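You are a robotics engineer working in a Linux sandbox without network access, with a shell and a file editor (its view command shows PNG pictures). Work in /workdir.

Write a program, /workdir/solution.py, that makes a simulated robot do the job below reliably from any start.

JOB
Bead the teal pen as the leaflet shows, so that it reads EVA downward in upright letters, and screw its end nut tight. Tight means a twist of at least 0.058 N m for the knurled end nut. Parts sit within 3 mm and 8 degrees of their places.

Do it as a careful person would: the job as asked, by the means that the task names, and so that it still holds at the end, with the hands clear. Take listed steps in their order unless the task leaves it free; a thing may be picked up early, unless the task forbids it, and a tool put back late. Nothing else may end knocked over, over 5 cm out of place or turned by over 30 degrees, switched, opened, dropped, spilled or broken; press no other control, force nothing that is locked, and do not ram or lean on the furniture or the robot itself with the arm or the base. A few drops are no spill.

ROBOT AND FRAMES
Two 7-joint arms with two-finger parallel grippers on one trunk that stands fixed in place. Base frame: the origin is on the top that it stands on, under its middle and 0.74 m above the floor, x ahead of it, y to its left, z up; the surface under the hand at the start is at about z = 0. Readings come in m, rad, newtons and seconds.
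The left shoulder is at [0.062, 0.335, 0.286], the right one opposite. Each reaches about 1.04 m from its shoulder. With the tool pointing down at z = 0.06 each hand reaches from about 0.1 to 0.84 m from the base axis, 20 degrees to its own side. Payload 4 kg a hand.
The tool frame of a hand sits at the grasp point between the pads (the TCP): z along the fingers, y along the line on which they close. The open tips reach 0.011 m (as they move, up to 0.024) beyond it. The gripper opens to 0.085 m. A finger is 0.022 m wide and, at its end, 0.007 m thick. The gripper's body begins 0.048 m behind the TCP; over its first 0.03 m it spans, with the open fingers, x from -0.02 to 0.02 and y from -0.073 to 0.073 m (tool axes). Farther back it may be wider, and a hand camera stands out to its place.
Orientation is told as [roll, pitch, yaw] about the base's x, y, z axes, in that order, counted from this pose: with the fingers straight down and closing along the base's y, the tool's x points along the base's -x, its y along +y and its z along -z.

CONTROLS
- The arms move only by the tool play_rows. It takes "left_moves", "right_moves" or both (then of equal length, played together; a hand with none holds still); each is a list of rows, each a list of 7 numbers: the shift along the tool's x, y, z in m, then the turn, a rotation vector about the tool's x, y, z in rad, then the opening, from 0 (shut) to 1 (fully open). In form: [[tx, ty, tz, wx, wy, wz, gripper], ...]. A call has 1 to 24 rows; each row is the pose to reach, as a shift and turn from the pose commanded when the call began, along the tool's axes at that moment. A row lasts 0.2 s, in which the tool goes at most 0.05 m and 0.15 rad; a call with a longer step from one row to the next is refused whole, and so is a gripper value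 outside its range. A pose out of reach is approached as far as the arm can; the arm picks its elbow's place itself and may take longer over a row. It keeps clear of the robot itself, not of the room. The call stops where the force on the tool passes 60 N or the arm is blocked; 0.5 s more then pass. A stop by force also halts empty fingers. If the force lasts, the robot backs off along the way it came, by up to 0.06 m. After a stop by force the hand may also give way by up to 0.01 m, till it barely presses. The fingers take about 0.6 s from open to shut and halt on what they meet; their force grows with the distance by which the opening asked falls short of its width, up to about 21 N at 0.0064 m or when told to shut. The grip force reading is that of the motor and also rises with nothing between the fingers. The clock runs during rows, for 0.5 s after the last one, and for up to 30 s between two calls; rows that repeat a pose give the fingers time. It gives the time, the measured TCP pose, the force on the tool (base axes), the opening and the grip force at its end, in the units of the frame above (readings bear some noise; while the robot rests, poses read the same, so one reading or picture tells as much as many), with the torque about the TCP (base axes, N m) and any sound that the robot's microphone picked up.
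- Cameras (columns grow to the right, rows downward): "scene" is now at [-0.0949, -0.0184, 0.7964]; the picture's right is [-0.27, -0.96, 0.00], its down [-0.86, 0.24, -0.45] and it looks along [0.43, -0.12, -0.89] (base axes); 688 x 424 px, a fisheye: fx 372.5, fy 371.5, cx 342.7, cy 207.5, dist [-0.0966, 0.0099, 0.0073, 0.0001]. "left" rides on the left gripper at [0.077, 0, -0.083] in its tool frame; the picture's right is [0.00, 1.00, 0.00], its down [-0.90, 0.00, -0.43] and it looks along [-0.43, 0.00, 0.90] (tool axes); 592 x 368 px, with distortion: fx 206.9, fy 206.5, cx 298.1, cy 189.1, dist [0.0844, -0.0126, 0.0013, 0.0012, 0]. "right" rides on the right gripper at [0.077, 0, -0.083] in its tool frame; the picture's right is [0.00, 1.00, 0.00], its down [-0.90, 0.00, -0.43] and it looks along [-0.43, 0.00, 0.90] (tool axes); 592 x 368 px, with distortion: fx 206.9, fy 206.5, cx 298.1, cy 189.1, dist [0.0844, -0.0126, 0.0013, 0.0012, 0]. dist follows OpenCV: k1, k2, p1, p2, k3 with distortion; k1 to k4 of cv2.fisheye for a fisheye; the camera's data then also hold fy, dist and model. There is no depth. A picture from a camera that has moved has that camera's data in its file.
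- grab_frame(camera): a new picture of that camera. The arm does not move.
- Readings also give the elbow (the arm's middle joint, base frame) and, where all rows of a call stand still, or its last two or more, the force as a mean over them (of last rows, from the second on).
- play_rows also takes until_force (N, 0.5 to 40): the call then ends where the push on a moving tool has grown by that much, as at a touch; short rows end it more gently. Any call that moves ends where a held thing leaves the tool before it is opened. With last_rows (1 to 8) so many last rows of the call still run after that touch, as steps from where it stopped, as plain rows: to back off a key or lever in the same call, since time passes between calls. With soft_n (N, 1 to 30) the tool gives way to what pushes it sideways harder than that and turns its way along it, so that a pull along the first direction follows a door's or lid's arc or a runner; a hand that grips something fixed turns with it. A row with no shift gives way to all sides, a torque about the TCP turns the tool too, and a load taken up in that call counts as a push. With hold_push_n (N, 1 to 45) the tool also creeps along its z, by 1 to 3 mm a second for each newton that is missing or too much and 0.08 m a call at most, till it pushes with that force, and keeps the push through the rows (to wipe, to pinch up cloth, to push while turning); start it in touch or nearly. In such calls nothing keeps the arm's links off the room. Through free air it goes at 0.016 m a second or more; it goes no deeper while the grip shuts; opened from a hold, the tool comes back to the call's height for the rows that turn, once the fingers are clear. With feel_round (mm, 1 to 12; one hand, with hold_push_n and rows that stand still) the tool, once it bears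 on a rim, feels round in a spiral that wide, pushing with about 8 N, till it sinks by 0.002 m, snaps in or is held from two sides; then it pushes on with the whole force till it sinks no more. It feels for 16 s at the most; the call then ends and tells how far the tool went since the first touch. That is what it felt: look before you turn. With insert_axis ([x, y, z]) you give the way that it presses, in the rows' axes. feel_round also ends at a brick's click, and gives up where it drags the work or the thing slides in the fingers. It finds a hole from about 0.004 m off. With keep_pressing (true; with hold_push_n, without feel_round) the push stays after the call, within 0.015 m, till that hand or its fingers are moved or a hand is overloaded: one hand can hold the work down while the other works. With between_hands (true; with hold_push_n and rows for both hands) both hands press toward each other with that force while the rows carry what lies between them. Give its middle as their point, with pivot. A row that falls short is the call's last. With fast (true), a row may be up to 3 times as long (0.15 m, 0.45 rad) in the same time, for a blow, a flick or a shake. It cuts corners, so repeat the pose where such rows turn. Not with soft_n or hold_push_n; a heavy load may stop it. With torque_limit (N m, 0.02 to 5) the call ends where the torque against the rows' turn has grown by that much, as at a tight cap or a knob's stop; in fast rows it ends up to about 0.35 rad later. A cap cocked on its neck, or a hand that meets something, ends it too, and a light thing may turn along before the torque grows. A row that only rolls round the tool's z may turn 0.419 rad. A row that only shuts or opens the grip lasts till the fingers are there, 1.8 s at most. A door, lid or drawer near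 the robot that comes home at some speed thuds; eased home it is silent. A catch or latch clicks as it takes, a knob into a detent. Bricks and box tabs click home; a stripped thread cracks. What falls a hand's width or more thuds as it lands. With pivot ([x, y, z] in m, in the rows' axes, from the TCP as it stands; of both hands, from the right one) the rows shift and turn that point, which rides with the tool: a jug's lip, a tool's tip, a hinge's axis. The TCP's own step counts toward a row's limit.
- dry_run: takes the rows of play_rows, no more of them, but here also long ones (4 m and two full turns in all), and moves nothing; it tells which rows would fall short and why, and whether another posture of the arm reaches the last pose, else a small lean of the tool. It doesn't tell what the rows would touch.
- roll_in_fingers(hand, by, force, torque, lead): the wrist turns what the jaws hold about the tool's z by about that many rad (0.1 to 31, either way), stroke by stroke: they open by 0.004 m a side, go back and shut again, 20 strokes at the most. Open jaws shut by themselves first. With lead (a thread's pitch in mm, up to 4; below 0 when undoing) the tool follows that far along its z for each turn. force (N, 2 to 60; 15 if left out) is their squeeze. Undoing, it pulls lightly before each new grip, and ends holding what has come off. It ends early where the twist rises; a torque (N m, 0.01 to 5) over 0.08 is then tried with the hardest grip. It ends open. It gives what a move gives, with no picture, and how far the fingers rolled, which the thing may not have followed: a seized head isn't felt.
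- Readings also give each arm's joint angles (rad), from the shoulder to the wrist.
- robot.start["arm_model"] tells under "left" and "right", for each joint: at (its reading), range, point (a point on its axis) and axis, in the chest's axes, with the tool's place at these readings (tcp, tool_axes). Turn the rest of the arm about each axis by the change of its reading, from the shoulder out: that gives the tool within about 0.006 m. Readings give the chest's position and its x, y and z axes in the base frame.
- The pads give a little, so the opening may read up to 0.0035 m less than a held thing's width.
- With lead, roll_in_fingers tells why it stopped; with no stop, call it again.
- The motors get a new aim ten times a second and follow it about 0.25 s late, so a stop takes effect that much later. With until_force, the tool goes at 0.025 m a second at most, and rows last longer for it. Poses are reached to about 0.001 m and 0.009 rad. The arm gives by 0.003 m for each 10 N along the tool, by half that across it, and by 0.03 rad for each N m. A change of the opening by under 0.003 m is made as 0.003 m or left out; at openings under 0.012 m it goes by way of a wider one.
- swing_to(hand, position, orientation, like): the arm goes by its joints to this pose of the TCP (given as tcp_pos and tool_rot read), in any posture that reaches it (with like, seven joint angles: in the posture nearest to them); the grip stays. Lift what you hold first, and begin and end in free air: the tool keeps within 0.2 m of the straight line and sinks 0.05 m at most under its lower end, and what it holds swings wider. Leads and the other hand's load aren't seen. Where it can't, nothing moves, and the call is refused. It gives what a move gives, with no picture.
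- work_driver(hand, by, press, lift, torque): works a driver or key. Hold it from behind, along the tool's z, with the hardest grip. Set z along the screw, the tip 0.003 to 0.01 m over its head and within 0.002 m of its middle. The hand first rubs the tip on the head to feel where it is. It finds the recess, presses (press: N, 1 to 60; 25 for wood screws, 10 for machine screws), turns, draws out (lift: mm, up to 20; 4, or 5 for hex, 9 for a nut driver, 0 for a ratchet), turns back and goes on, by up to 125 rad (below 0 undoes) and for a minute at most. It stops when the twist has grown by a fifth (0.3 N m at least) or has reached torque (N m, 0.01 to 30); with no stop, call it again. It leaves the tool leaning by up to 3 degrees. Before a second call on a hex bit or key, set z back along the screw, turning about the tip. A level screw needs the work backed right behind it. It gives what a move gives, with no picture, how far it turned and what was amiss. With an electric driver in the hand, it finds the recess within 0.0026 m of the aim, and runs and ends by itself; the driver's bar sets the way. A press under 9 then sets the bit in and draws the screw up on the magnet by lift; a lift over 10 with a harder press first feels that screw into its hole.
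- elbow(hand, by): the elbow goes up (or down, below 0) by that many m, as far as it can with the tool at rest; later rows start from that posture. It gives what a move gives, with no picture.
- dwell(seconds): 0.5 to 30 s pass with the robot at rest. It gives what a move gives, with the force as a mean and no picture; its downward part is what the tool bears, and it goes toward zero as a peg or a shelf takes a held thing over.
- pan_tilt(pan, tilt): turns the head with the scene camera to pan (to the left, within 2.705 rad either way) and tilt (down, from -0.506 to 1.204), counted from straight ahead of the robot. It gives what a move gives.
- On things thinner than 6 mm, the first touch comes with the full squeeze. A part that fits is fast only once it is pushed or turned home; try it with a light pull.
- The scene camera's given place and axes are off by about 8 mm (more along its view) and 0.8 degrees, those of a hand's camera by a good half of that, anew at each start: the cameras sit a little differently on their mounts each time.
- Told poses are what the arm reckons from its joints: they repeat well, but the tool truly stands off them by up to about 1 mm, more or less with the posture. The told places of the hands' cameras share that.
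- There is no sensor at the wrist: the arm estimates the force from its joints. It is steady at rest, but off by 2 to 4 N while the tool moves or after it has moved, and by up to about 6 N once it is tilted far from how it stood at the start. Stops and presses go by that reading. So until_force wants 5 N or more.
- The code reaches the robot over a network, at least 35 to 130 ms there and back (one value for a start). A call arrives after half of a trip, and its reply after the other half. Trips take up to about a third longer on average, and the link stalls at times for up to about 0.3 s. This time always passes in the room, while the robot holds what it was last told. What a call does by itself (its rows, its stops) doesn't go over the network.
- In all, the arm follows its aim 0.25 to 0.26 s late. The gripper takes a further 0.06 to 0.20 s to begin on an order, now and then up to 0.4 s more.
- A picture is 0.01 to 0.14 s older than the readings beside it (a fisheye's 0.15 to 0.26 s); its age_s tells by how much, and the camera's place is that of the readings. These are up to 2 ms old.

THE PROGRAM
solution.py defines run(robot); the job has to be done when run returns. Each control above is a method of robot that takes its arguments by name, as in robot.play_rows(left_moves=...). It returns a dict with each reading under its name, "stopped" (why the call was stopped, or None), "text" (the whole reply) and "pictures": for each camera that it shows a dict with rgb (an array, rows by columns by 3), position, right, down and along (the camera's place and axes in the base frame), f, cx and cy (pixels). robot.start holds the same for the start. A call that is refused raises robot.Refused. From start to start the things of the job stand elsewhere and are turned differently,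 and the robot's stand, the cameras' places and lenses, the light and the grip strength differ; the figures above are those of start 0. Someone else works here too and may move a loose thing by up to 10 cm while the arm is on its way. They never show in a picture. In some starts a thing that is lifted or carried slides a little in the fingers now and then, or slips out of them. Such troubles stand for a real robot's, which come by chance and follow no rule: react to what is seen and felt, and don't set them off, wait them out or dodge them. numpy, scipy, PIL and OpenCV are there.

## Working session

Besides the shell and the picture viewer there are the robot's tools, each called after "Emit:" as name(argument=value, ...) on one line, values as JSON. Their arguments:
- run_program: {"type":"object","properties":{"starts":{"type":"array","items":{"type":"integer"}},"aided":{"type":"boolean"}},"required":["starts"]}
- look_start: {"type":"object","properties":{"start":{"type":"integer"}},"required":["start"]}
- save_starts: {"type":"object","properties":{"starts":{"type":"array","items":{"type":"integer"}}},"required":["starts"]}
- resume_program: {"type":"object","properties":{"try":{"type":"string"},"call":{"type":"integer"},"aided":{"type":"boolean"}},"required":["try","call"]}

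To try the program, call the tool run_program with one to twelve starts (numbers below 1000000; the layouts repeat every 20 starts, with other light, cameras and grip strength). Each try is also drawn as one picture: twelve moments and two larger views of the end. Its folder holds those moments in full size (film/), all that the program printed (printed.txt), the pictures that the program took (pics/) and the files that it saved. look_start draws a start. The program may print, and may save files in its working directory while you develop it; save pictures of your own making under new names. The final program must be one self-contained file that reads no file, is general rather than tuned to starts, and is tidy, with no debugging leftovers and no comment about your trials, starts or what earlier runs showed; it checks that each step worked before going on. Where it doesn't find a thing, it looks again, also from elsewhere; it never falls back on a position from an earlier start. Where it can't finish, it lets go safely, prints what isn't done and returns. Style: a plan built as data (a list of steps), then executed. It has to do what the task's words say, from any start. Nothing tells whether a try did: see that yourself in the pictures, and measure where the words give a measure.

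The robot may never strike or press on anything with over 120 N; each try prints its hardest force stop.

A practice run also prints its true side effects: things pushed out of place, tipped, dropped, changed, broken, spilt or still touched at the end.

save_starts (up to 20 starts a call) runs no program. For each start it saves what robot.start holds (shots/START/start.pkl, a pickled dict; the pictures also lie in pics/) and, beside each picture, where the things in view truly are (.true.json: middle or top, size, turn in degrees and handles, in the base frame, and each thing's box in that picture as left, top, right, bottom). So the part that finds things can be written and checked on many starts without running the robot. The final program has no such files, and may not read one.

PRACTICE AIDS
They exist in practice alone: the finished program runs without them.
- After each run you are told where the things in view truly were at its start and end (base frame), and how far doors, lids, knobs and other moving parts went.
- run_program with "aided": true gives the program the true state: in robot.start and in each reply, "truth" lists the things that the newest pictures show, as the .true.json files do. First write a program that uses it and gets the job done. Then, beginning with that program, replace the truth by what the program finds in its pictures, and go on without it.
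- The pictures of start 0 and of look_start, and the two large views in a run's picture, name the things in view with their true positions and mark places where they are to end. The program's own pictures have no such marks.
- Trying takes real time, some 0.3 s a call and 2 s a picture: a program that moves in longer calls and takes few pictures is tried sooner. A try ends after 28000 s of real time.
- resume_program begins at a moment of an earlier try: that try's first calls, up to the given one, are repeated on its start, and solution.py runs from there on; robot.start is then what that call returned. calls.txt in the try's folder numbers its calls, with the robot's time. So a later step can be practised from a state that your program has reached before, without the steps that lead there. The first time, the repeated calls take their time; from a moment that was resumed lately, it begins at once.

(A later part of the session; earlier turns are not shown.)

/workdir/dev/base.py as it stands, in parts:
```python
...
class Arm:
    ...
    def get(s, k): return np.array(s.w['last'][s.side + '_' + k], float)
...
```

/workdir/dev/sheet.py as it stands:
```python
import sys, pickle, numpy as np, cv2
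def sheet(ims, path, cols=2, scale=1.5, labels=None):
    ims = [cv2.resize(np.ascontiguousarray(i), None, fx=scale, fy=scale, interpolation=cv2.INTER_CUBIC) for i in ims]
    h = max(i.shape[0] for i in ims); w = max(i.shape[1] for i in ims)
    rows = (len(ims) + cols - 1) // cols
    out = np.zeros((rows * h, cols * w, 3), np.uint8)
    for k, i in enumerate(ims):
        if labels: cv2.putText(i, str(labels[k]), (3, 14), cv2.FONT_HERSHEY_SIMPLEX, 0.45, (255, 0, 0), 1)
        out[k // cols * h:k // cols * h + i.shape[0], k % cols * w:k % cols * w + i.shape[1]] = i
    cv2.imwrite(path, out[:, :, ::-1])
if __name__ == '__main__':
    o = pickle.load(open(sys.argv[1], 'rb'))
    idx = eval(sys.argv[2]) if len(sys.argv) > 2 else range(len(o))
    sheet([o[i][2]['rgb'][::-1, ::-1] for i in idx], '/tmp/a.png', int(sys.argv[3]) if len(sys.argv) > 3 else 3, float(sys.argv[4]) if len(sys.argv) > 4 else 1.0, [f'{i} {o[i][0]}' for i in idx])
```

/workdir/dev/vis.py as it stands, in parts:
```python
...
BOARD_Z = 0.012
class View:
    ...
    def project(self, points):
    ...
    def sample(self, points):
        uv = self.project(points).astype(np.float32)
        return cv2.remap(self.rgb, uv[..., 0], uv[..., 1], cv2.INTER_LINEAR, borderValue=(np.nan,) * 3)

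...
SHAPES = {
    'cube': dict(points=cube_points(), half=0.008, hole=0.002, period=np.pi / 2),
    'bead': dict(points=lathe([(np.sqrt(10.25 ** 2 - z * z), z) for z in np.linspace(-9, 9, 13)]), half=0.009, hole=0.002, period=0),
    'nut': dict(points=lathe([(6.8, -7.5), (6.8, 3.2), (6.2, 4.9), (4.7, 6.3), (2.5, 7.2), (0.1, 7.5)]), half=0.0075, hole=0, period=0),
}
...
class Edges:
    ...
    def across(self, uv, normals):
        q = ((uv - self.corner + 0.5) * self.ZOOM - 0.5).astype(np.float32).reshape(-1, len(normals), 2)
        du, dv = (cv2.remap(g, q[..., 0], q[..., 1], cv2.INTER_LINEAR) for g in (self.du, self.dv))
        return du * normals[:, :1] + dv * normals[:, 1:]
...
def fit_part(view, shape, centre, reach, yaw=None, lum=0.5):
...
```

```bash
cd /workdir; cat >> dev/vis.py <<'EOF'

ROD_TOP, ROD_RADIUS = 0.172, 0.0015
CAM_PLACE = np.array([0.0766, 0, -0.0825])
CAM_AXES = Rot.from_matrix(np.column_stack([[0, 1, 0], [-0.9026, 0, -0.4305], [-0.4305, 0, 0.9026]])).as_matrix()
def tool_of(view):
    R = view.told_axes @ CAM_AXES.T
    return view.told_place - R @ CAM_PLACE, R

def fit_rod(views, guess, foot, length, reach=0.004):
    """xy of the tip"""
    guess = np.r_[guess[:2], ROD_TOP]
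    data = []
    for v in views:
        e = Edges(v, v.project(guess - [0, 0, length / 2]), 40, 1.0)
        data.append((v, e))
    def score(xy):
        xy = np.atleast_2d(xy)
        tip = np.column_stack([xy, np.full(len(xy), ROD_TOP)])
        total = 0
        for v, e in data:
            side = np.cross(guess - v.place, [0, 0, 1]); side /= np.linalg.norm(side)
            t = np.linspace(0.001, length, 12) / (ROD_TOP - foot[2])
            axis = tip[:, None] + t[:, None] * (foot - tip)[:, None]
            n = v.project(guess + 0.001 * side) - v.project(guess)
            along = v.project(guess - [0, 0, 0.001]) - v.project(guess); along /= np.linalg.norm(along)
            n -= along * (n @ along); n /= np.linalg.norm(n)
            for s in (1, -1):
                g = e.across(v.project(axis + s * ROD_RADIUS * side), np.tile(s * n, (12, 1)))
                total = total + np.log1p(np.linalg.norm(g, axis=-1) / 0.02).mean(1)
        return total / (2 * len(data))
    g = np.arange(-reach, reach + 1e-6, 0.0002)
    grid = guess[:2] + np.stack(np.meshgrid(g, g), -1).reshape(-1, 2)
    s = score(grid)
    return grid[s.argmax()], s.max(), s.reshape(len(g), -1)
EOF
cat > /tmp/t.py <<'EOF'
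import sys,pickle,time; sys.path.insert(0,'dev')
from vis import *
from base import rpy
from sheet import sheet
np.set_printoptions(suppress=True,linewidth=160)
m=pickle.load(open('/tmp/m3.pkl','rb'))
o=pickle.load(open('runs/007_start3/e.pkl','rb'))[5:19]+pickle.load(open('runs/009_start3/e.pkl','rb'))[2:]
names=iter(['yellow','pink','white','purple','knurled']); KIND={'purple':'bead','knurled':'nut'}
name=next(names); rods=[]; ims=[]
for n,c,p,d in o:
    if c!='right': continue
    v=View(p,m); tp,tR=tool_of(v)
    T={t['name'].split()[0]:t for t in d['truth']}
    sh=SHAPES[KIND.get(name,'cube')]
    if n in('pre','at','shut') and name in T:
        c0=np.r_[T[name]['centre'][:2],BOARD_Z+sh['half']]
        c,a,s=fit_part(v,sh,c0,0.004)
        off=tR.T@(c-tp)
        print(n,name,'err',np.round((c-c0)*1e3,2),round((np.degrees(a)-T[name]['yaw']+45)%90-45,1),round(s,2),'in tool',np.round(off*1e3,2),'tcp diff',np.round((tp-d['right_tcp_pos'])*1e3,2))
    if n=='rod':
        c,a,s=fit_part(v,sh,tp+tR@off,0.003,yaw=0.0)
        print(n,name,round(s,2),'in tool',np.round(tR.T@(c-tp)*1e3,2),'tcp diff',np.round((tp-d['right_tcp_pos'])*1e3,2))
        rods.append(v)
        if len(rods)==3:
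            if name!='knurled':
                xy,s,S=fit_rod(rods[:2],[0.315,0.03],np.array([0.315,0.031,0.035]),0.02 if name!='purple' else 0.009)
                print('   ROD',xy,s,T['teal']['centre'],[(t['centre']) for t in T.values() if t['centre'][2]>0.1 and t['centre'][2]<0.16 and t['name']!='leaflet'])
            else:
                for v in rods:
                    print(fit_part(v,SHAPES['bead'],[0.315,0.03,0.157],0.004))
                xy=[0.315,0.03]
            for v in rods:
                y,z=np.meshgrid(np.arange(-8,8,0.1),np.arange(8,-22,-0.1))
                tip=np.r_[xy,ROD_TOP]; side=np.cross(tip-v.place,[0,0,1]); side/=np.linalg.norm(side)
                im=np.nan_to_num(v.sample(tip+y[...,None]*side/1e3+z[...,None]*np.array([0,0,1e-3]))).astype(np.uint8)
                im[::8,65]=im[::8,95]=im[80,::8]=(0,255,255); ims.append(im)
            rods=[]; name=next(names,None)
sheet(ims,'/tmp/a.png',12,1)
# block
o=pickle.load(open('runs/007_start3/e.pkl','rb'))
ims=[]
for n,c,p,d in o[:5]:
    v=View(p,m); x,y=np.meshgrid(np.arange(-40,40,0.25),np.arange(-40,40,0.25),indexing='ij')
    im=np.nan_to_num(v.sample(np.stack([0.3153-x/1e3,0.031-y/1e3,0*x+0.054],-1))).astype(np.uint8); im[::20,::20]=(0,255,255); ims.append(im)
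sheet(ims,'/tmp/b.png',5,1)
a=cv2.imread('/tmp/a.png');b=cv2.imread('/tmp/b.png'); cv2.imwrite('/tmp/a.png',np.vstack([a[:300],np.pad(b,((0,0),(0,a.shape[1]-b.shape[1]),(0,0)))]))
EOF
python3 /tmp/t.py
```

```text
pre yellow err [ 0.46  1.34 -0.  ] -0.1 2.49 in tool [19.32  0.45 54.55] tcp diff [ 0.14  0.9  -0.76]
at yellow err [0.42 1.02 0.  ] -0.1 2.72 in tool [-0.12  0.33 17.63] tcp diff [ 0.13  0.6  -0.27]
shut yellow err [ 0.15  1.13 -0.  ] -1.3 2.6 in tool [ 0.15  0.25 17.62] tcp diff [ 0.03  0.61 -0.38]
rod yellow 2.57 in tool [-0.14  0.19 17.62] tcp diff [ 0.65  0.6  -0.36]
rod yellow 2.43 in tool [-0.15  0.39 17.62] tcp diff [ 0.37  0.84 -0.62]
rod yellow 2.44 in tool [-0.12  0.24 17.62] tcp diff [ 0.37  0.97 -0.82]
   ROD [0.3162 0.0306] 2.248004043275646 [0.315, 0.03, 0.094] []
pre pink err [ 0.4   0.62 -0.  ] 0.3 2.63 in tool [ 0.22  0.29 54.39] tcp diff [ 0.33  0.71 -0.41]
at pink err [0.92 0.66 0.  ] 0.9 2.36 in tool [-0.06  0.15 17.54] tcp diff [ 0.76  0.95 -0.76]
shut pink err [ 2.69 -0.85  0.  ] 8.0 1.81 in tool [-0.16  2.48 17.54] tcp diff [ 0.86  0.76 -0.76]
rod pink 2.34 in tool [-0.37  0.07 17.53] tcp diff [ 0.34  0.56 -0.65]
rod pink 2.15 in tool [-0.43  0.2  17.53] tcp diff [ 0.11  0.52 -0.68]
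rod pink 2.19 in tool [-0.33  0.11 17.53] tcp diff [ 0.57  0.51 -0.12]
   ROD [0.3162 0.0294] 2.344734991212408 [0.315, 0.029, 0.094] [[0.315, 0.028, 0.108]]
at white err [0.42 0.44 0.  ] 0.2 2.76 in tool [-0.13  0.52 18.51] tcp diff [ 0.59  0.79 -0.29]
shut white err [ 1.28 -0.03  0.  ] -2.7 1.9 in tool [-0.44  1.45 18.5 ] tcp diff [ 0.59  0.79 -0.29]
rod white 2.47 in tool [-0.43  0.11 18.51] tcp diff [ 0.17  0.58 -0.43]
rod white 2.13 in tool [-0.45  0.12 18.5 ] tcp diff [ 0.01  0.47 -0.4 ]
rod white 2.23 in tool [-0.44  0.11 18.5 ] tcp diff [ 0.21  0.99 -0.3 ]
   ROD [0.3154 0.0292] 2.2403843885262016 [0.315, 0.029, 0.094] [[0.315, 0.028, 0.108], [0.315, 0.029, 0.124]]
pre purple err [ 0.42  0.97 -0.  ] 1.0 2.41 in tool [19.85  0.95 52.74] tcp diff [ 0.17  0.44 -1.01]
at purple err [ 0.57  1.31 -0.  ] 1.0 2.78 in tool [ 0.84  0.28 16.47] tcp diff [ 0.28  0.71 -0.73]
shut purple err [ 0.71  0.98 -0.  ] 0.0 2.69 in tool [ 0.56  0.3  16.47] tcp diff [ 0.27  0.71 -0.73]
rod purple 2.54 in tool [ 0.53  0.43 16.47] tcp diff [ 0.18  0.27 -0.41]
rod purple 2.38 in tool [ 0.42  0.48 16.47] tcp diff [ 0.01  0.64 -0.58]
rod purple 2.41 in tool [ 0.67  0.45 16.47] tcp diff [0.14 0.55 0.03]
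   ROD [0.3174 0.0294] 2.0872202799332134 [0.316, 0.029, 0.094] [[0.316, 0.028, 0.108], [0.316, 0.029, 0.124], [0.317, 0.029, 0.14]]
pre knurled err [ 0.74  1.27 -0.  ] 9.0 2.1 in tool [18.52  1.96 55.53] tcp diff [ 0.12  0.79 -0.55]
at knurled err [0.44 1.34 0.  ] 9.0 2.19 in tool [-0.17  1.2  18.52] tcp diff [ 0.22  0.52 -0.57]
shut knurled err [1.06 1.69 0.  ] 10.0 2.2 in tool [-0.71  0.41 18.71] tcp diff [ 0.4   0.7  -0.39]
rod knurled 2.24 in tool [-0.68  0.38 18.71] tcp diff [ 0.27  0.71 -0.42]
rod knurled 2.22 in tool [-0.58  0.41 18.71] tcp diff [-0.01  0.96 -0.4 ]
rod knurled 2.25 in tool [-0.55  0.4  18.71] tcp diff [ 0.31  0.78 -0.48]
(array([0.31618518, 0.02994513, 0.157     ]), 0.0, np.float64(2.4234190944279126))
(array([0.31601446, 0.03004999, 0.157     ]), 0.0, np.float64(2.4116008310757446))
(array([0.31614298, 0.02995283, 0.157     ]), 0.0, np.float64(2.4369729582096675))
```

View /tmp/a.png

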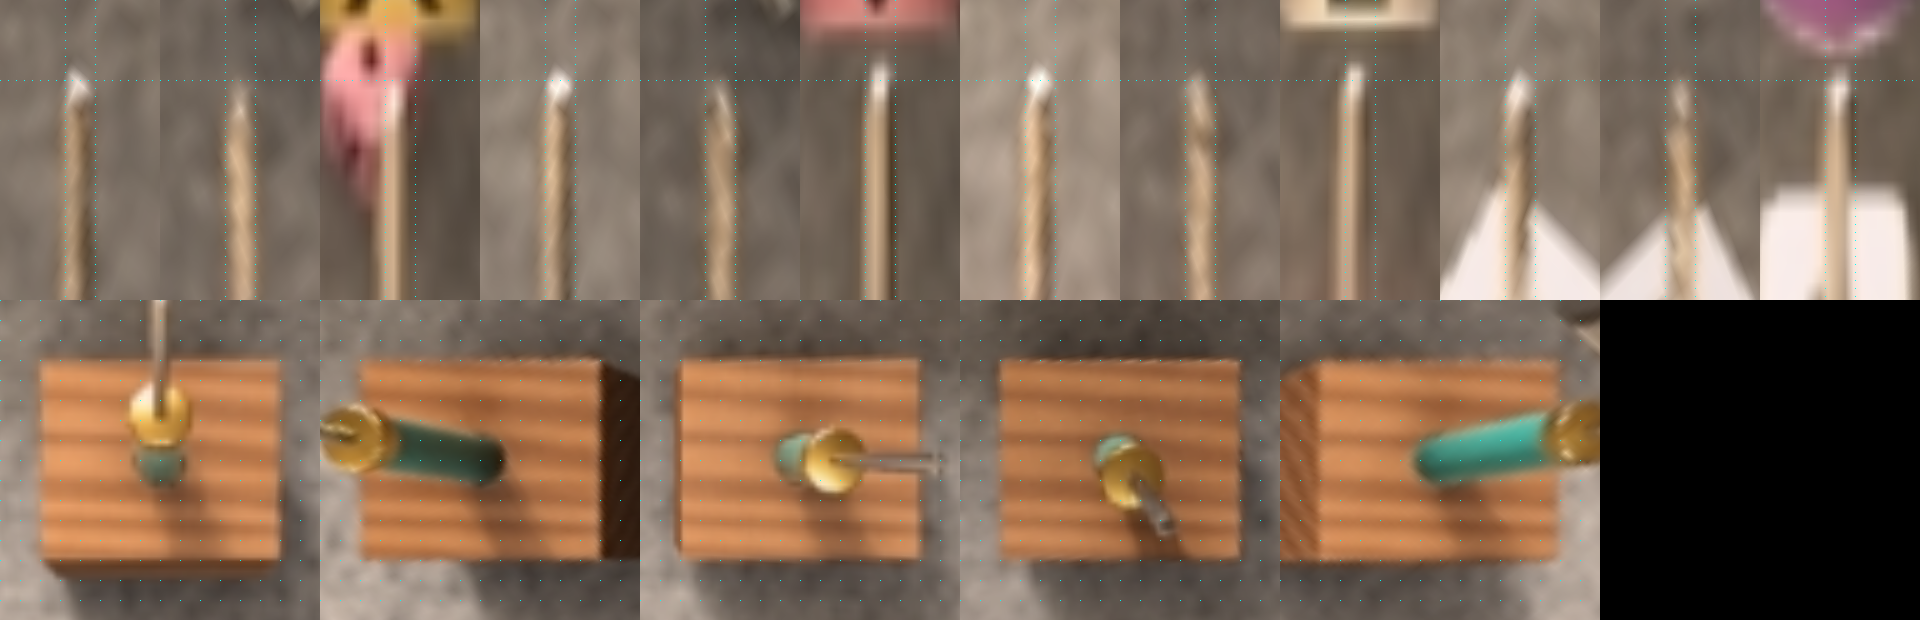

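```bash
cd /workdir; ls; ls dev runs; cat dev/base.py; cat dev/vis.py
```

```text
dev
pics
runs
shots
solution.py
start0
dev:
base.py
cams.py
e1.py
e2.py
e3.py
e4.py
e5.py
e6.py
e7.py
sheet.py
vis.py

runs:
002_start1
003_start0
004_start3
005_start3
006_start3
007_start3
008_start3
009_start3
010_start3
011_start3
import numpy as np, cv2, pickle
from scipy.spatial.transform import Rotation as Rot

R0 = np.diag([-1.0, 1.0, -1.0])
def rpy(r=0, p=0, y=0):
    return Rot.from_euler('xyz', [r, p, y]).as_matrix() @ R0
def to_rpy(R):
    return Rot.from_matrix(R @ R0).as_euler('xyz')
def rv(w): return Rot.from_rotvec(w).as_matrix()
def lg(R): return Rot.from_matrix(R).as_rotvec()
def tool_R(z, x):
    z = np.array(z, float); z /= np.linalg.norm(z)
    x = np.array(x, float); x -= z * (x @ z); x /= np.linalg.norm(x)
    return np.column_stack([x, np.cross(z, x), z])

class Arm:
    def __init__(s, robot, side, world):
        s.robot, s.side, s.w = robot, side, world
        s.grip = 1.0
        s.sync()
    def sync(s): s.cp, s.cR = s.p, s.R
    def get(s, k): return np.array(s.w['last'][s.side + '_' + k], float)
    @property
    def p(s): return s.get('tcp_pos')
    @property
    def R(s): return rpy(*s.get('tool_rot'))
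    def play(s, rows, learn=0.25, **kw):
        s.w['n'] = s.w.get('n', 0) + 1
        if s.w['n'] > 160: raise RuntimeError('call budget')
        r = s.robot.play_rows(**{s.side + '_moves': [list(map(float, x)) for x in rows]}, **kw)
        s.w['last'] = r
        s.cp, s.cR = s.cp + s.cR @ rows[-1][:3], s.cR @ rv(rows[-1][3:6])
        if r['stopped'] or 'hold_push_n' in kw or np.linalg.norm(s.cp - s.p) > 0.004: s.sync()
        else:
            s.cp = s.cp + learn * (s.p - s.cp); s.cR = s.cR @ rv(learn * lg(s.cR.T @ s.R))
        return r
    def move(s, p=None, R=None, grip=None, step=0.04, astep=0.14, hold=0, learn=0.25, **kw):
        if grip is not None: s.grip = grip
        p = s.cp if p is None else np.array(p, float)
        R = s.cR if R is None else R
        for _ in range(3):
            d = s.cR.T @ (p - s.cp); w = lg(s.cR.T @ R)
            n = max(1, int(np.ceil(max(np.linalg.norm(d) / step, np.linalg.norm(w) / astep))))
            m = min(n, 24 - hold)
            rows = [[*(d * k / n), *(w * k / n), s.grip] for k in range(1, m + 1)]
            if m == n: rows += [rows[-1]] * hold
            r = s.play(rows, learn, **kw)
            if not r['stopped'] and m == n and np.linalg.norm(s.p - p) > 0.01: raise RuntimeError('fell short ' + r['text'])
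            if m == n or r['stopped']: return r
        raise RuntimeError('no end')
    def swing(s, p, R, **kw):
        s.w['last'] = r = s.robot.swing_to(hand=s.side, position=[float(a) for a in p], orientation=[float(a) for a in to_rpy(R)], **kw)
        s.cp, s.cR = np.array(p, float), R
        return r
    def settle(s, p, R, off=np.zeros(3), up=0.012, tol=0.0003, tries=6, log=True):
        """point off (tool frame) to p, coming from above"""
        p = np.array(p, float); c = np.zeros(3); cw = np.zeros(3)
        for i in range(tries):
            Rc = rv(cw) @ R
            s.move(p + c - Rc @ off + [0, 0, up], Rc, learn=0)
            s.move(p + c - Rc @ off, Rc, step=0.004, learn=0)
            e = s.p + s.R @ off - p; ew = lg(s.R @ R.T)
            if log: print('   settle', np.round(e * 1e3, 2), np.round(ew, 4))
            if np.linalg.norm(e[:2]) < tol: break
            c -= e * (1 if i == 0 else 0.6); cw -= ew * (0.8 if i == 0 else 0)
        return e

class Log:
    def __init__(s, robot, W): s.robot, s.W, s.out = robot, W, []
    def __call__(s, name, cam='right'):
        r = s.robot.grab_frame(camera=cam)
        l = s.W['last']
        d = {k: v for k, v in l.items() if k != 'pictures'}; d['truth'] = r.get('truth')
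        s.out.append((name, cam, r['pictures'][cam], d))
        pickle.dump(s.out, open('e.pkl', 'wb'))
        return r
def state(a, tag=''):
    l = a.w['last']
    extra = [x for x in l['text'].split('\n') if not x.startswith(('left_', 'right_', 'chest', 'head', 'time', 'left joints', 'right joints'))]
    print(tag, 't', l['time'], a.p, a.get('tool_rot'), 'F', a.get('force'), 'T', a.get('wrist_torque'), 'w', a.get('grip_width'), a.get('finger_force'), extra)
def truth(r, *names):
    for t in r['truth']:
        if any(n in t['name'] for n in names): print('    ', t['name'], t['centre'], t['yaw'], t['tilt'])
import numpy as np, cv2
from scipy.optimize import least_squares
from scipy.spatial.transform import Rotation as Rot
from scipy.special import expit

def turn(w): return Rot.from_rotvec(w).as_matrix()
def about_z(a): return turn([0, 0, a])
BOARD_Z = 0.012

class View:
    def __init__(self, picture, mount):
        self.rgb = picture['rgb'].astype(np.float32)
        axes = np.column_stack([picture[k] for k in ('right', 'down', 'along')]).astype(float)
        self.told_axes = Rot.from_matrix(axes).as_matrix()
        self.told_place = np.array(picture['position'], float)
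        self.K = np.array([[picture['f'], 0, picture['cx']], [0, picture['fy'], picture['cy']], [0, 0, 1]], float)
        self.dist = np.array(picture['dist'], float)
        self.set_mount(mount)
    def set_mount(self, mount):
        self.place = self.told_place + self.told_axes @ mount[:3]
        self.axes = self.told_axes @ turn(mount[3:])
    def project(self, points):
        c = (np.asarray(points, float) - self.place) @ self.axes
        depth = np.maximum(c[..., 2], 1e-4)
        x, y = c[..., 0] / depth, c[..., 1] / depth
        k1, k2, p1, p2, k3 = self.dist
        r2 = np.minimum(x * x + y * y, 4.0)
        g = 1 + r2 * (k1 + r2 * (k2 + r2 * k3))
        u = x * g + 2 * p1 * x * y + p2 * (r2 + 2 * x * x)
        v = y * g + p1 * (r2 + 2 * y * y) + 2 * p2 * x * y
        return np.stack([u * self.K[0, 0] + self.K[0, 2], v * self.K[1, 1] + self.K[1, 2]], -1)
    def on_plane(self, uv, z):
        n = cv2.undistortPointsIter(np.reshape(uv, (-1, 1, 2)).astype(float), self.K, self.dist, None, None, (3, 30, 1e-9)).reshape(-1, 2)
        d = np.column_stack([n, np.ones(len(n))]) @ self.axes.T
        return (self.place + d * ((z - self.place[2]) / d[:, 2:])).reshape(np.shape(uv)[:-1] + (3,))
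    def sample(self, points):
        uv = self.project(points).astype(np.float32)
        return cv2.remap(self.rgb, uv[..., 0], uv[..., 1], cv2.INTER_LINEAR, borderValue=(np.nan,) * 3)

def ring(radius, z, n=16):
    a = np.arange(n) * 2 * np.pi / n
    return np.column_stack([radius * np.cos(a), radius * np.sin(a), np.full(n, z)])
def round_square(half, corner, z):
    a = np.radians([15, 45, 75])
    arc = half - corner + corner * np.column_stack([np.cos(a), np.sin(a)])
    arc = np.vstack([[half, half - corner], arc, [half - corner, half]])
    quarter = np.column_stack([arc, np.full(len(arc), z)])
    return np.vstack([quarter @ about_z(k * np.pi / 2).T for k in range(4)])

def hull_distance(uv, pixels):
    h = cv2.convexHull(uv.astype(np.float32))[:, 0].astype(float)
    e = np.roll(h, -1, 0) - h
    n = np.column_stack([e[:, 1], -e[:, 0]]) / np.maximum(np.hypot(*e.T), 1e-9)[:, None]
    return (pixels @ n.T - (n * h).sum(1)).max(1)

from scipy.optimize import minimize
from scipy.ndimage import map_coordinates

def lathe(profile): return np.vstack([ring(r, z, 24) for r, z in profile]) / 1000
def cube_points(c=1.6):
    lv = [(8 - c + c * np.sin(a), c - c * np.cos(a)) for a in np.radians([0, 45, 90])]
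    return np.vstack([round_square(8 - i, max(c - i, 0.01), s * z) for z, i in lv for s in (1, -1)]) / 1000
SHAPES = {
    'cube': dict(points=cube_points(), half=0.008, hole=0.002, period=np.pi / 2),
    'bead': dict(points=lathe([(np.sqrt(10.25 ** 2 - z * z), z) for z in np.linspace(-9, 9, 13)]), half=0.009, hole=0.002, period=0),
    'nut': dict(points=lathe([(6.8, -7.5), (6.8, 3.2), (6.2, 4.9), (4.7, 6.3), (2.5, 7.2), (0.1, 7.5)]), half=0.0075, hole=0, period=0),
}

def outline(uv, n):
    """n evenly spaced points on the convex hull of uv, with their outward normals."""
    h = cv2.convexHull(uv.astype(np.float32))[:, 0].astype(float)
    h = np.vstack([h, h[:1]])
    s = np.r_[0, np.cumsum(np.hypot(*np.diff(h, axis=0).T))]
    k = np.argmin(h[:-1, 1] + 1e-3 * h[:-1, 0])
    t = s[k] + np.arange(n) * s[-1] / n
    at = lambda t: np.column_stack([np.interp(t % s[-1], s, h[:, i]) for i in (0, 1)])
    e = at(t + 0.5) - at(t - 0.5)
    return at(t), np.column_stack([e[:, 1], -e[:, 0]]) / np.hypot(*e.T)[:, None]

class Edges:
    ZOOM = 3
    def __init__(self, view, uv, reach, lum=0.5):
        reach = int(reach)
        self.corner = np.round(uv) - reach
        patch = cv2.getRectSubPix(view.rgb, (2 * reach + 1,) * 2, tuple(np.round(uv)))
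        patch = cv2.resize(patch, None, fx=self.ZOOM, fy=self.ZOOM, interpolation=cv2.INTER_CUBIC)
        patch = cv2.GaussianBlur(patch, (0, 0), 0.5 * self.ZOOM)
        tint = np.median(patch.reshape(-1, 3), 0) + 1
        patch *= tint.mean() / tint
        grey = patch.mean(2, keepdims=True)
        f = np.dstack([lum * grey, patch - grey])
        level = cv2.GaussianBlur(grey, (0, 0), 3 * self.ZOOM)[..., None] + 15
        self.du = np.gradient(f, axis=1) * self.ZOOM / level
        self.dv = np.gradient(f, axis=0) * self.ZOOM / level
    def across(self, uv, normals):
        q = ((uv - self.corner + 0.5) * self.ZOOM - 0.5).astype(np.float32).reshape(-1, len(normals), 2)
        du, dv = (cv2.remap(g, q[..., 0], q[..., 1], cv2.INTER_LINEAR) for g in (self.du, self.dv))
        return du * normals[:, :1] + dv * normals[:, 1:]
    def strength(self, uv, normals):
        return np.log1p(np.linalg.norm(self.across(uv, normals), axis=-1) / 0.02)

def part_score(view, edges, shape, centre, R, shifts=np.zeros((1, 2))):
    uv, n = outline(view.project(centre + shape['points'] @ R.T), 48)
    score = edges.strength(uv + shifts[:, None], n).mean(1)
    if shape['hole']:
        uv, n = outline(view.project(centre + ring(shape['hole'], shape['half'], 12) @ R.T), 12)
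        score += 0.2 * np.log1p(np.maximum(edges.across(uv + shifts[:, None], n)[..., 0], 0) / 0.02).mean(1)
    return score

def fit_part(view, shape, centre, reach, yaw=None, lum=0.5):
    centre = np.array(centre, float)
    uv = view.project(centre)
    scale = np.linalg.norm(view.project(centre + view.axes[:, 0] * 0.001) - uv) * 1000
    size = np.abs(view.project(centre + shape['points']) - uv).max()
    edges = Edges(view, uv, 1.4 * size + reach * scale + 4, lum)
    g = np.arange(-reach * scale, reach * scale + 0.1, 0.7)
    shifts = np.stack(np.meshgrid(g, g), -1).reshape(-1, 2)
    yaws = np.arange(0, shape['period'], 0.13) if shape['period'] and yaw is None else [yaw or 0.0]
    scores = np.array([part_score(view, edges, shape, centre, about_z(a), shifts) for a in yaws])
    i, j = np.unravel_index(scores.argmax(), scores.shape)
    centre = view.on_plane(uv + shifts[j], centre[2])
    def pose(x): return centre + np.r_[x[:2] / scale, 0], yaws[i] + (0.1 * x[2] if shape['period'] else 0)
    def cost(x):
        c, a = pose(x)
        return -part_score(view, edges, shape, c, about_z(a))[0]
    n = 3 if shape['period'] else 2
    best = minimize(cost, np.zeros(n), method='Nelder-Mead', options=dict(initial_simplex=np.vstack([np.zeros(n), 0.5 * np.eye(n)]) - 0.12, xatol=0.03, fatol=1e-3, maxfev=120))
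    return (*pose(best.x), -best.fun)

ROD_TOP, ROD_RADIUS = 0.172, 0.0015
CAM_PLACE = np.array([0.0766, 0, -0.0825])
CAM_AXES = Rot.from_matrix(np.column_stack([[0, 1, 0], [-0.9026, 0, -0.4305], [-0.4305, 0, 0.9026]])).as_matrix()
def tool_of(view):
    R = view.told_axes @ CAM_AXES.T
    return view.told_place - R @ CAM_PLACE, R

def fit_rod(views, guess, foot, length, reach=0.004):
    """xy of the tip"""
    guess = np.r_[guess[:2], ROD_TOP]
    data = []
    for v in views:
        e = Edges(v, v.project(guess - [0, 0, length / 2]), 40, 1.0)
        data.append((v, e))
    def score(xy):
        xy = np.atleast_2d(xy)
        tip = np.column_stack([xy, np.full(len(xy), ROD_TOP)])
        total = 0
        for v, e in data:
            side = np.cross(guess - v.place, [0, 0, 1]); side /= np.linalg.norm(side)
            t = np.linspace(0.001, length, 12) / (ROD_TOP - foot[2])
            axis = tip[:, None] + t[:, None] * (foot - tip)[:, None]
            n = v.project(guess + 0.001 * side) - v.project(guess)
            along = v.project(guess - [0, 0, 0.001]) - v.project(guess); along /= np.linalg.norm(along)
            n -= along * (n @ along); n /= np.linalg.norm(n)
            for s in (1, -1):
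                g = e.across(v.project(axis + s * ROD_RADIUS * side), np.tile(s * n, (12, 1)))
                total = total + np.log1p(np.linalg.norm(g, axis=-1) / 0.02).mean(1)
        return total / (2 * len(data))
    g = np.arange(-reach, reach + 1e-6, 0.0002)
    grid = guess[:2] + np.stack(np.meshgrid(g, g), -1).reshape(-1, 2)
    s = score(grid)
    return grid[s.argmax()], s.max(), s.reshape(len(g), -1)
```

```bash
cd /workdir; cat dev/e5.py | head -120; echo ------; cat dev/e6.py; echo ------; cat dev/e7.py; ls /tmp/*.py /tmp/*.pkl; cat dev/sheet.py
```

```text
def run(robot):
    W = {'last': robot.start}
    L, A = Arm(robot, 'left', W), Arm(robot, 'right', W)
    A.grip = 0.4
    snap = Log(robot, W)
    def tr(r): return {t['name'].split()[0]: t for t in r['truth']}
    T = tr(snap('first'))
    px, py = 0.315, 0.029
    for name, zend, yaw in (('white', 0.14, -100), ('purple', 0.16, -60), ('knurled', None, 0)):
        R = rpy(0, 0, np.radians(yaw))
        c = np.array(T[name]['centre'])
        A.move([c[0], c[1], 0.23], R, grip=0.4)
        A.move(np.array([c[0], c[1], 0.075]) - 0.02 * R[:, 0], R); T.update(tr(snap('pre')))
        if np.linalg.norm(c - T[name]['centre']) > 0.003:
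            print('moved', T[name]); A.move(A.cp + [0, 0, 0.15]); T.update(tr(snap('again'))); c = np.array(T[name]['centre']); A.move([c[0], c[1], 0.23], R)
        A.move([c[0], c[1], 0.05], R)
        A.move([c[0], c[1], 0.0385], R, step=0.004); snap('at'); state(A)
        A.move(grip=0.0, hold=3); state(A, 'shut'); snap('shut')
        off = A.R.T @ (np.array([c[0], c[1], 0.012]) - A.p); off[1] = 0
        A.move([c[0], c[1], 0.225]); state(A, 'lift')
        R = rpy()
        A.move([px, py - 0.06, 0.215], R); snap('rod')
        A.move([px, py + 0.06, 0.215], R); snap('rod')
        A.move([px, py, 0.215], R); r = snap('rod'); truth(r, name, 'teal'); T.update(tr(r))
        A.settle([px, py, 0.174], R, off, tol=0.0006, tries=3)
        state(A, 'above')
        p = A.cp.copy()
        r = A.move(p - [0, 0, 0.012], step=0.002, until_force=7, learn=0); state(A, 'down')
        if zend is None: break
        if r['stopped']: return
        A.move([p[0], p[1], zend], step=0.005, until_force=7, learn=0); state(A, 'seat')
        A.move(grip=0.4, hold=3)
        A.move([p[0], p[1], 0.23], step=0.02); state(A, 'up')
        truth(snap('up'), name, 'teal')
    truth(snap('nut'), 'cube', 'teal', 'purple', 'knurled')
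    RL = tool_R([0, -1, -0.1], [0, 0, 1])
    L.swing([px, py + 0.15, 0.22], RL); L.move([px, py + 0.05, 0.09], RL)
    snap('side', 'left')
    L.move([px, py + 0.05, 0.09], RL)
------
def run(robot):
    W = {'last': robot.start}
    L, A = Arm(robot, 'left', W), Arm(robot, 'right', W)
    A.grip = 0.0
    snap = Log(robot, W)
    px, py = 0.315, 0.0295
    RL = tool_R([0, -1, -0.1], [0, 0, 1])
    L.move([px, py + 0.04, 0.08], RL, grip=0.4)
    L.move([px, py + 0.01, 0.077], RL, step=0.01); state(L, 'L'); snap('side', 'left')
    L.move(grip=0.0, hold=3); state(L, 'L shut'); state(A, 'A'); truth(snap('side', 'left'), 'knurled', 'teal')
    for k in range(3):
        A.play([[0, 0, 0, 0, 0, 0.15 * (i + 1), 0] for i in range(10)], hold_push_n=5); state(A, 'turn')
        print(A.get('joint angles'))
        truth(snap('side', 'left'), 'knurled', 'teal', 'purple', 'white')
    for k in range(2):
        r = W['last'] = robot.roll_in_fingers(hand='right', by=12, force=15, torque=0.07, lead=0.7); state(A, 'roll'); print(A.get('joint angles'))
        truth(snap('side', 'left'), 'knurled', 'teal', 'purple', 'cube')
------
def run(robot):
    W = {'last': robot.start}
    L, A = Arm(robot, 'left', W), Arm(robot, 'right', W)
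    A.grip = 0.0; L.grip = 0
    snap = Log(robot, W)
    def yaws(r): return [(t['name'][:4], t['yaw']) for t in r['truth'] if t['name'][:4] in ('knur', 'teal', 'purp', 'whit', 'yell')]
    def rep(tag):
        l = W['last']; print(tag, l['time'], A.p, round(np.degrees(A.get('tool_rot')[2]), 1), 'J7', A.get('joint angles')[6], 'Tz', A.get('wrist_torque')[2], L.get('wrist_torque')[2], 'Fz', A.get('force')[2], yaws(l), l['stopped'], [x for x in l['text'].split('\n') if 'sound' in x or 'hear' in x])
    r = W['last'] = robot.roll_in_fingers(hand='right', by=12, force=15, torque=0.075, lead=0.7); state(A, 'roll'); rep('roll')
    snap('side', 'left'); A.sync()
    A.move(grip=0.25, hold=2); rep('open')
    A.play([[0, 0, 0, 0, 0, -0.3 * (i + 1), 0.25] for i in range(5)]); rep('back')
    A.play([[0, 0, 0, 0, 0, 0.1, 0.25]] * 3); rep('fwd')
    A.move(grip=0, hold=3); rep('shut')
    for k in range(16):
        A.play([[0, 0, 0, 0, 0, 0.04 if k < 8 else 0.15, 0]] * 2, learn=0); rep('step')
    snap('side', 'left'); state(A)
/tmp/m3.pkl
/tmp/t.py
import sys, pickle, numpy as np, cv2
def sheet(ims, path, cols=2, scale=1.5, labels=None):
    ims = [cv2.resize(np.ascontiguousarray(i), None, fx=scale, fy=scale, interpolation=cv2.INTER_CUBIC) for i in ims]
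    h = max(i.shape[0] for i in ims); w = max(i.shape[1] for i in ims)
    rows = (len(ims) + cols - 1) // cols
    out = np.zeros((rows * h, cols * w, 3), np.uint8)
    for k, i in enumerate(ims):
        if labels: cv2.putText(i, str(labels[k]), (3, 14), cv2.FONT_HERSHEY_SIMPLEX, 0.45, (255, 0, 0), 1)
        out[k // cols * h:k // cols * h + i.shape[0], k % cols * w:k % cols * w + i.shape[1]] = i
    cv2.imwrite(path, out[:, :, ::-1])
if __name__ == '__main__':
    o = pickle.load(open(sys.argv[1], 'rb'))
    idx = eval(sys.argv[2]) if len(sys.argv) > 2 else range(len(o))
    sheet([o[i][2]['rgb'][::-1, ::-1] for i in idx], '/tmp/a.png', int(sys.argv[3]) if len(sys.argv) > 3 else 3, float(sys.argv[4]) if len(sys.argv) > 4 else 1.0, [f'{i} {o[i][0]}' for i in idx])
```

```bash
cd /workdir; ls shots/0 shots/0/pics; python3 -c "
import pickle
s=pickle.load(open('shots/2/start.pkl','rb'))
print(s.keys())
print(s['text'])
for k,v in s['pictures'].items(): print(k,{a:(b if a!='rgb' else b.shape) for a,b in v.items()})
"; cat shots/2/pics/000_scene.true.json | head -80
```

```text
shots/0:
pics
start.pkl

shots/0/pics:
000_left.json
000_left.png
000_left.true.json
000_right.json
000_right.png
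000_right.true.json
000_scene.json
000_scene.png
000_scene.true.json
dict_keys(['stopped', 'text', 'time', 'left_tcp_pos', 'left_tool_rot', 'left_force', 'left_wrist_torque', 'left_grip_width', 'left_finger_force', 'left_joint angles', 'left_elbow', 'right_tcp_pos', 'right_tool_rot', 'right_force', 'right_wrist_torque', 'right_grip_width', 'right_finger_force', 'right_joint angles', 'right_elbow', 'chest position', 'chest axes', 'head pan, tilt', 'pictures', 'arm_model'])
time: 0.0
left_tcp_pos: [0.4824, 0.2501, 0.3303]
left_tool_rot: [0.0, 0.0, 0.0]
left_force: [0.0, 0.0, 0.0]
left_wrist_torque: [0.0, 0.0, 0.0]
left_grip_width: 0.0853
left_finger_force: 0.1
left_joint angles: [-0.393, 0.41, -0.876, 1.419, 0.314, 1.457, 2.663]
left_elbow: [0.208, 0.399, 0.6741]
right_tcp_pos: [0.357, -0.1188, 0.3896]
right_tool_rot: [0.002, -0.002, 0.0]
right_force: [0.0, 0.0, 0.0]
right_wrist_torque: [0.0, 0.0, 0.0]
right_grip_width: 0.0853
right_finger_force: 0.1
right_joint angles: [0.23, 0.143, -0.456, 1.456, 0.063, 1.557, 2.459]
right_elbow: [0.1168, -0.3228, 0.703]
chest position: [0.0, -0.0001, 0.2857]
chest axes: [[1.0, 0.0, 0.0], [0.0, 1.0, 0.0], [0.0, 0.0, 1.0]]
head pan, tilt: [0.225, 1.037]
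scene {'position': array([-0.0892,  0.0162,  0.8011]), 'right': array([ 0.2234, -0.9747,  0.    ]), 'down': array([-0.8391, -0.1923, -0.5089]), 'along': array([ 0.4961,  0.1137, -0.8608]), 'f': 372.5, 'cx': 342.7, 'cy': 207.5, 'fy': 371.5, 'dist': array([-0.0966,  0.0099,  0.0073,  0.0001]), 'model': 'fisheye', 'age_s': 0.209, 'rgb': (424, 688, 3)}
right {'position': array([ 0.2802, -0.1185,  0.4717]), 'right': array([ 3.e-04,  1.e+00, -5.e-04]), 'down': array([0.9017, 0.    , 0.4323]), 'along': array([ 4.323e-01, -6.000e-04, -9.017e-01]), 'f': 206.9, 'cx': 298.1, 'cy': 189.1, 'fy': 206.5, 'dist': array([ 0.0844, -0.0126,  0.0013,  0.0012,  0.    ]), 'model': 'radial', 'age_s': 0.031, 'rgb': (368, 592, 3)}
left {'position': array([0.4063, 0.2496, 0.4128]), 'right': array([ 0.    ,  1.    , -0.0017]), 'down': array([9.023e-01, 7.000e-04, 4.311e-01]), 'along': array([ 0.4311, -0.0016, -0.9023]), 'f': 206.9, 'cx': 298.1, 'cy': 189.1, 'fy': 206.5, 'dist': array([ 0.0844, -0.0126,  0.0013,  0.0012,  0.    ]), 'model': 'radial', 'age_s': 0.036, 'rgb': (368, 592, 3)}
{"time_s": 0.0, "things": [{"name": "yellow letter cube", "centre": [0.412, 0.056, 0.02], "size": [0.016, 0.016, 0.016], "yaw": 175.0, "tilt": 0, "foot_top_z": [0.012, 0.028]}, {"name": "pink letter cube", "centre": [0.321, 0.081, 0.02], "size": [0.016, 0.016, 0.016], "yaw": 123.0, "tilt": 0, "foot_top_z": [0.012, 0.028]}, {"name": "white letter cube", "centre": [0.446, -0.127, 0.02], "size": [0.016, 0.016, 0.016], "yaw": -96.0, "tilt": 0, "foot_top_z": [0.012, 0.028]}, {"name": "purple focal bead", "centre": [0.291, 0.213, 0.021], "size": [0.021, 0.021, 0.018], "yaw": 57.0, "tilt": 0, "foot_top_z": [0.012, 0.03]}, {"name": "knurled end nut", "centre": [0.23, -0.038, 0.02], "size": [0.014, 0.014, 0.015], "yaw": -41.0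, "tilt": 0, "foot_top_z": [0.012, 0.027]}, {"name": "green letter cube", "centre": [0.405, 0.21, 0.02], "size": [0.016, 0.016, 0.016], "yaw": -82.0, "tilt": 0, "foot_top_z": [0.012, 0.028]}, {"name": "leaflet", "centre": [0.633, 0.097, 0.133], "size": [0.42, 0.193, 0.265], "yaw": -90.0, "tilt": 0, "foot_top_z": [0.0, 0.265], "box": [293, 46, 472, 179]}, {"name": "teal pen", "centre": [0.365, 0.08, 0.094], "size": [0.013, 0.013, 0.156], "yaw": -90.0, "tilt": 0, "foot_top_z": [0.016, 0.172], "box": [359, 179, 366, 209]}, {"name": "blue letter cube", "centre": [0.415, -0.13, 0.02], "size": [0.016, 0.016, 0.016], "yaw": -104.0, "tilt": 0, "foot_top_z": [0.012, 0.028]}, {"name": "grey project board", "centre": [0.365, 0.08, 0.027], "size": [0.68, 0.3, 0.054], "yaw": -90.0, "tilt": 0, "foot_top_z": [0.0, 0.054], "box": [215, 150, 492, 301]}]}
```

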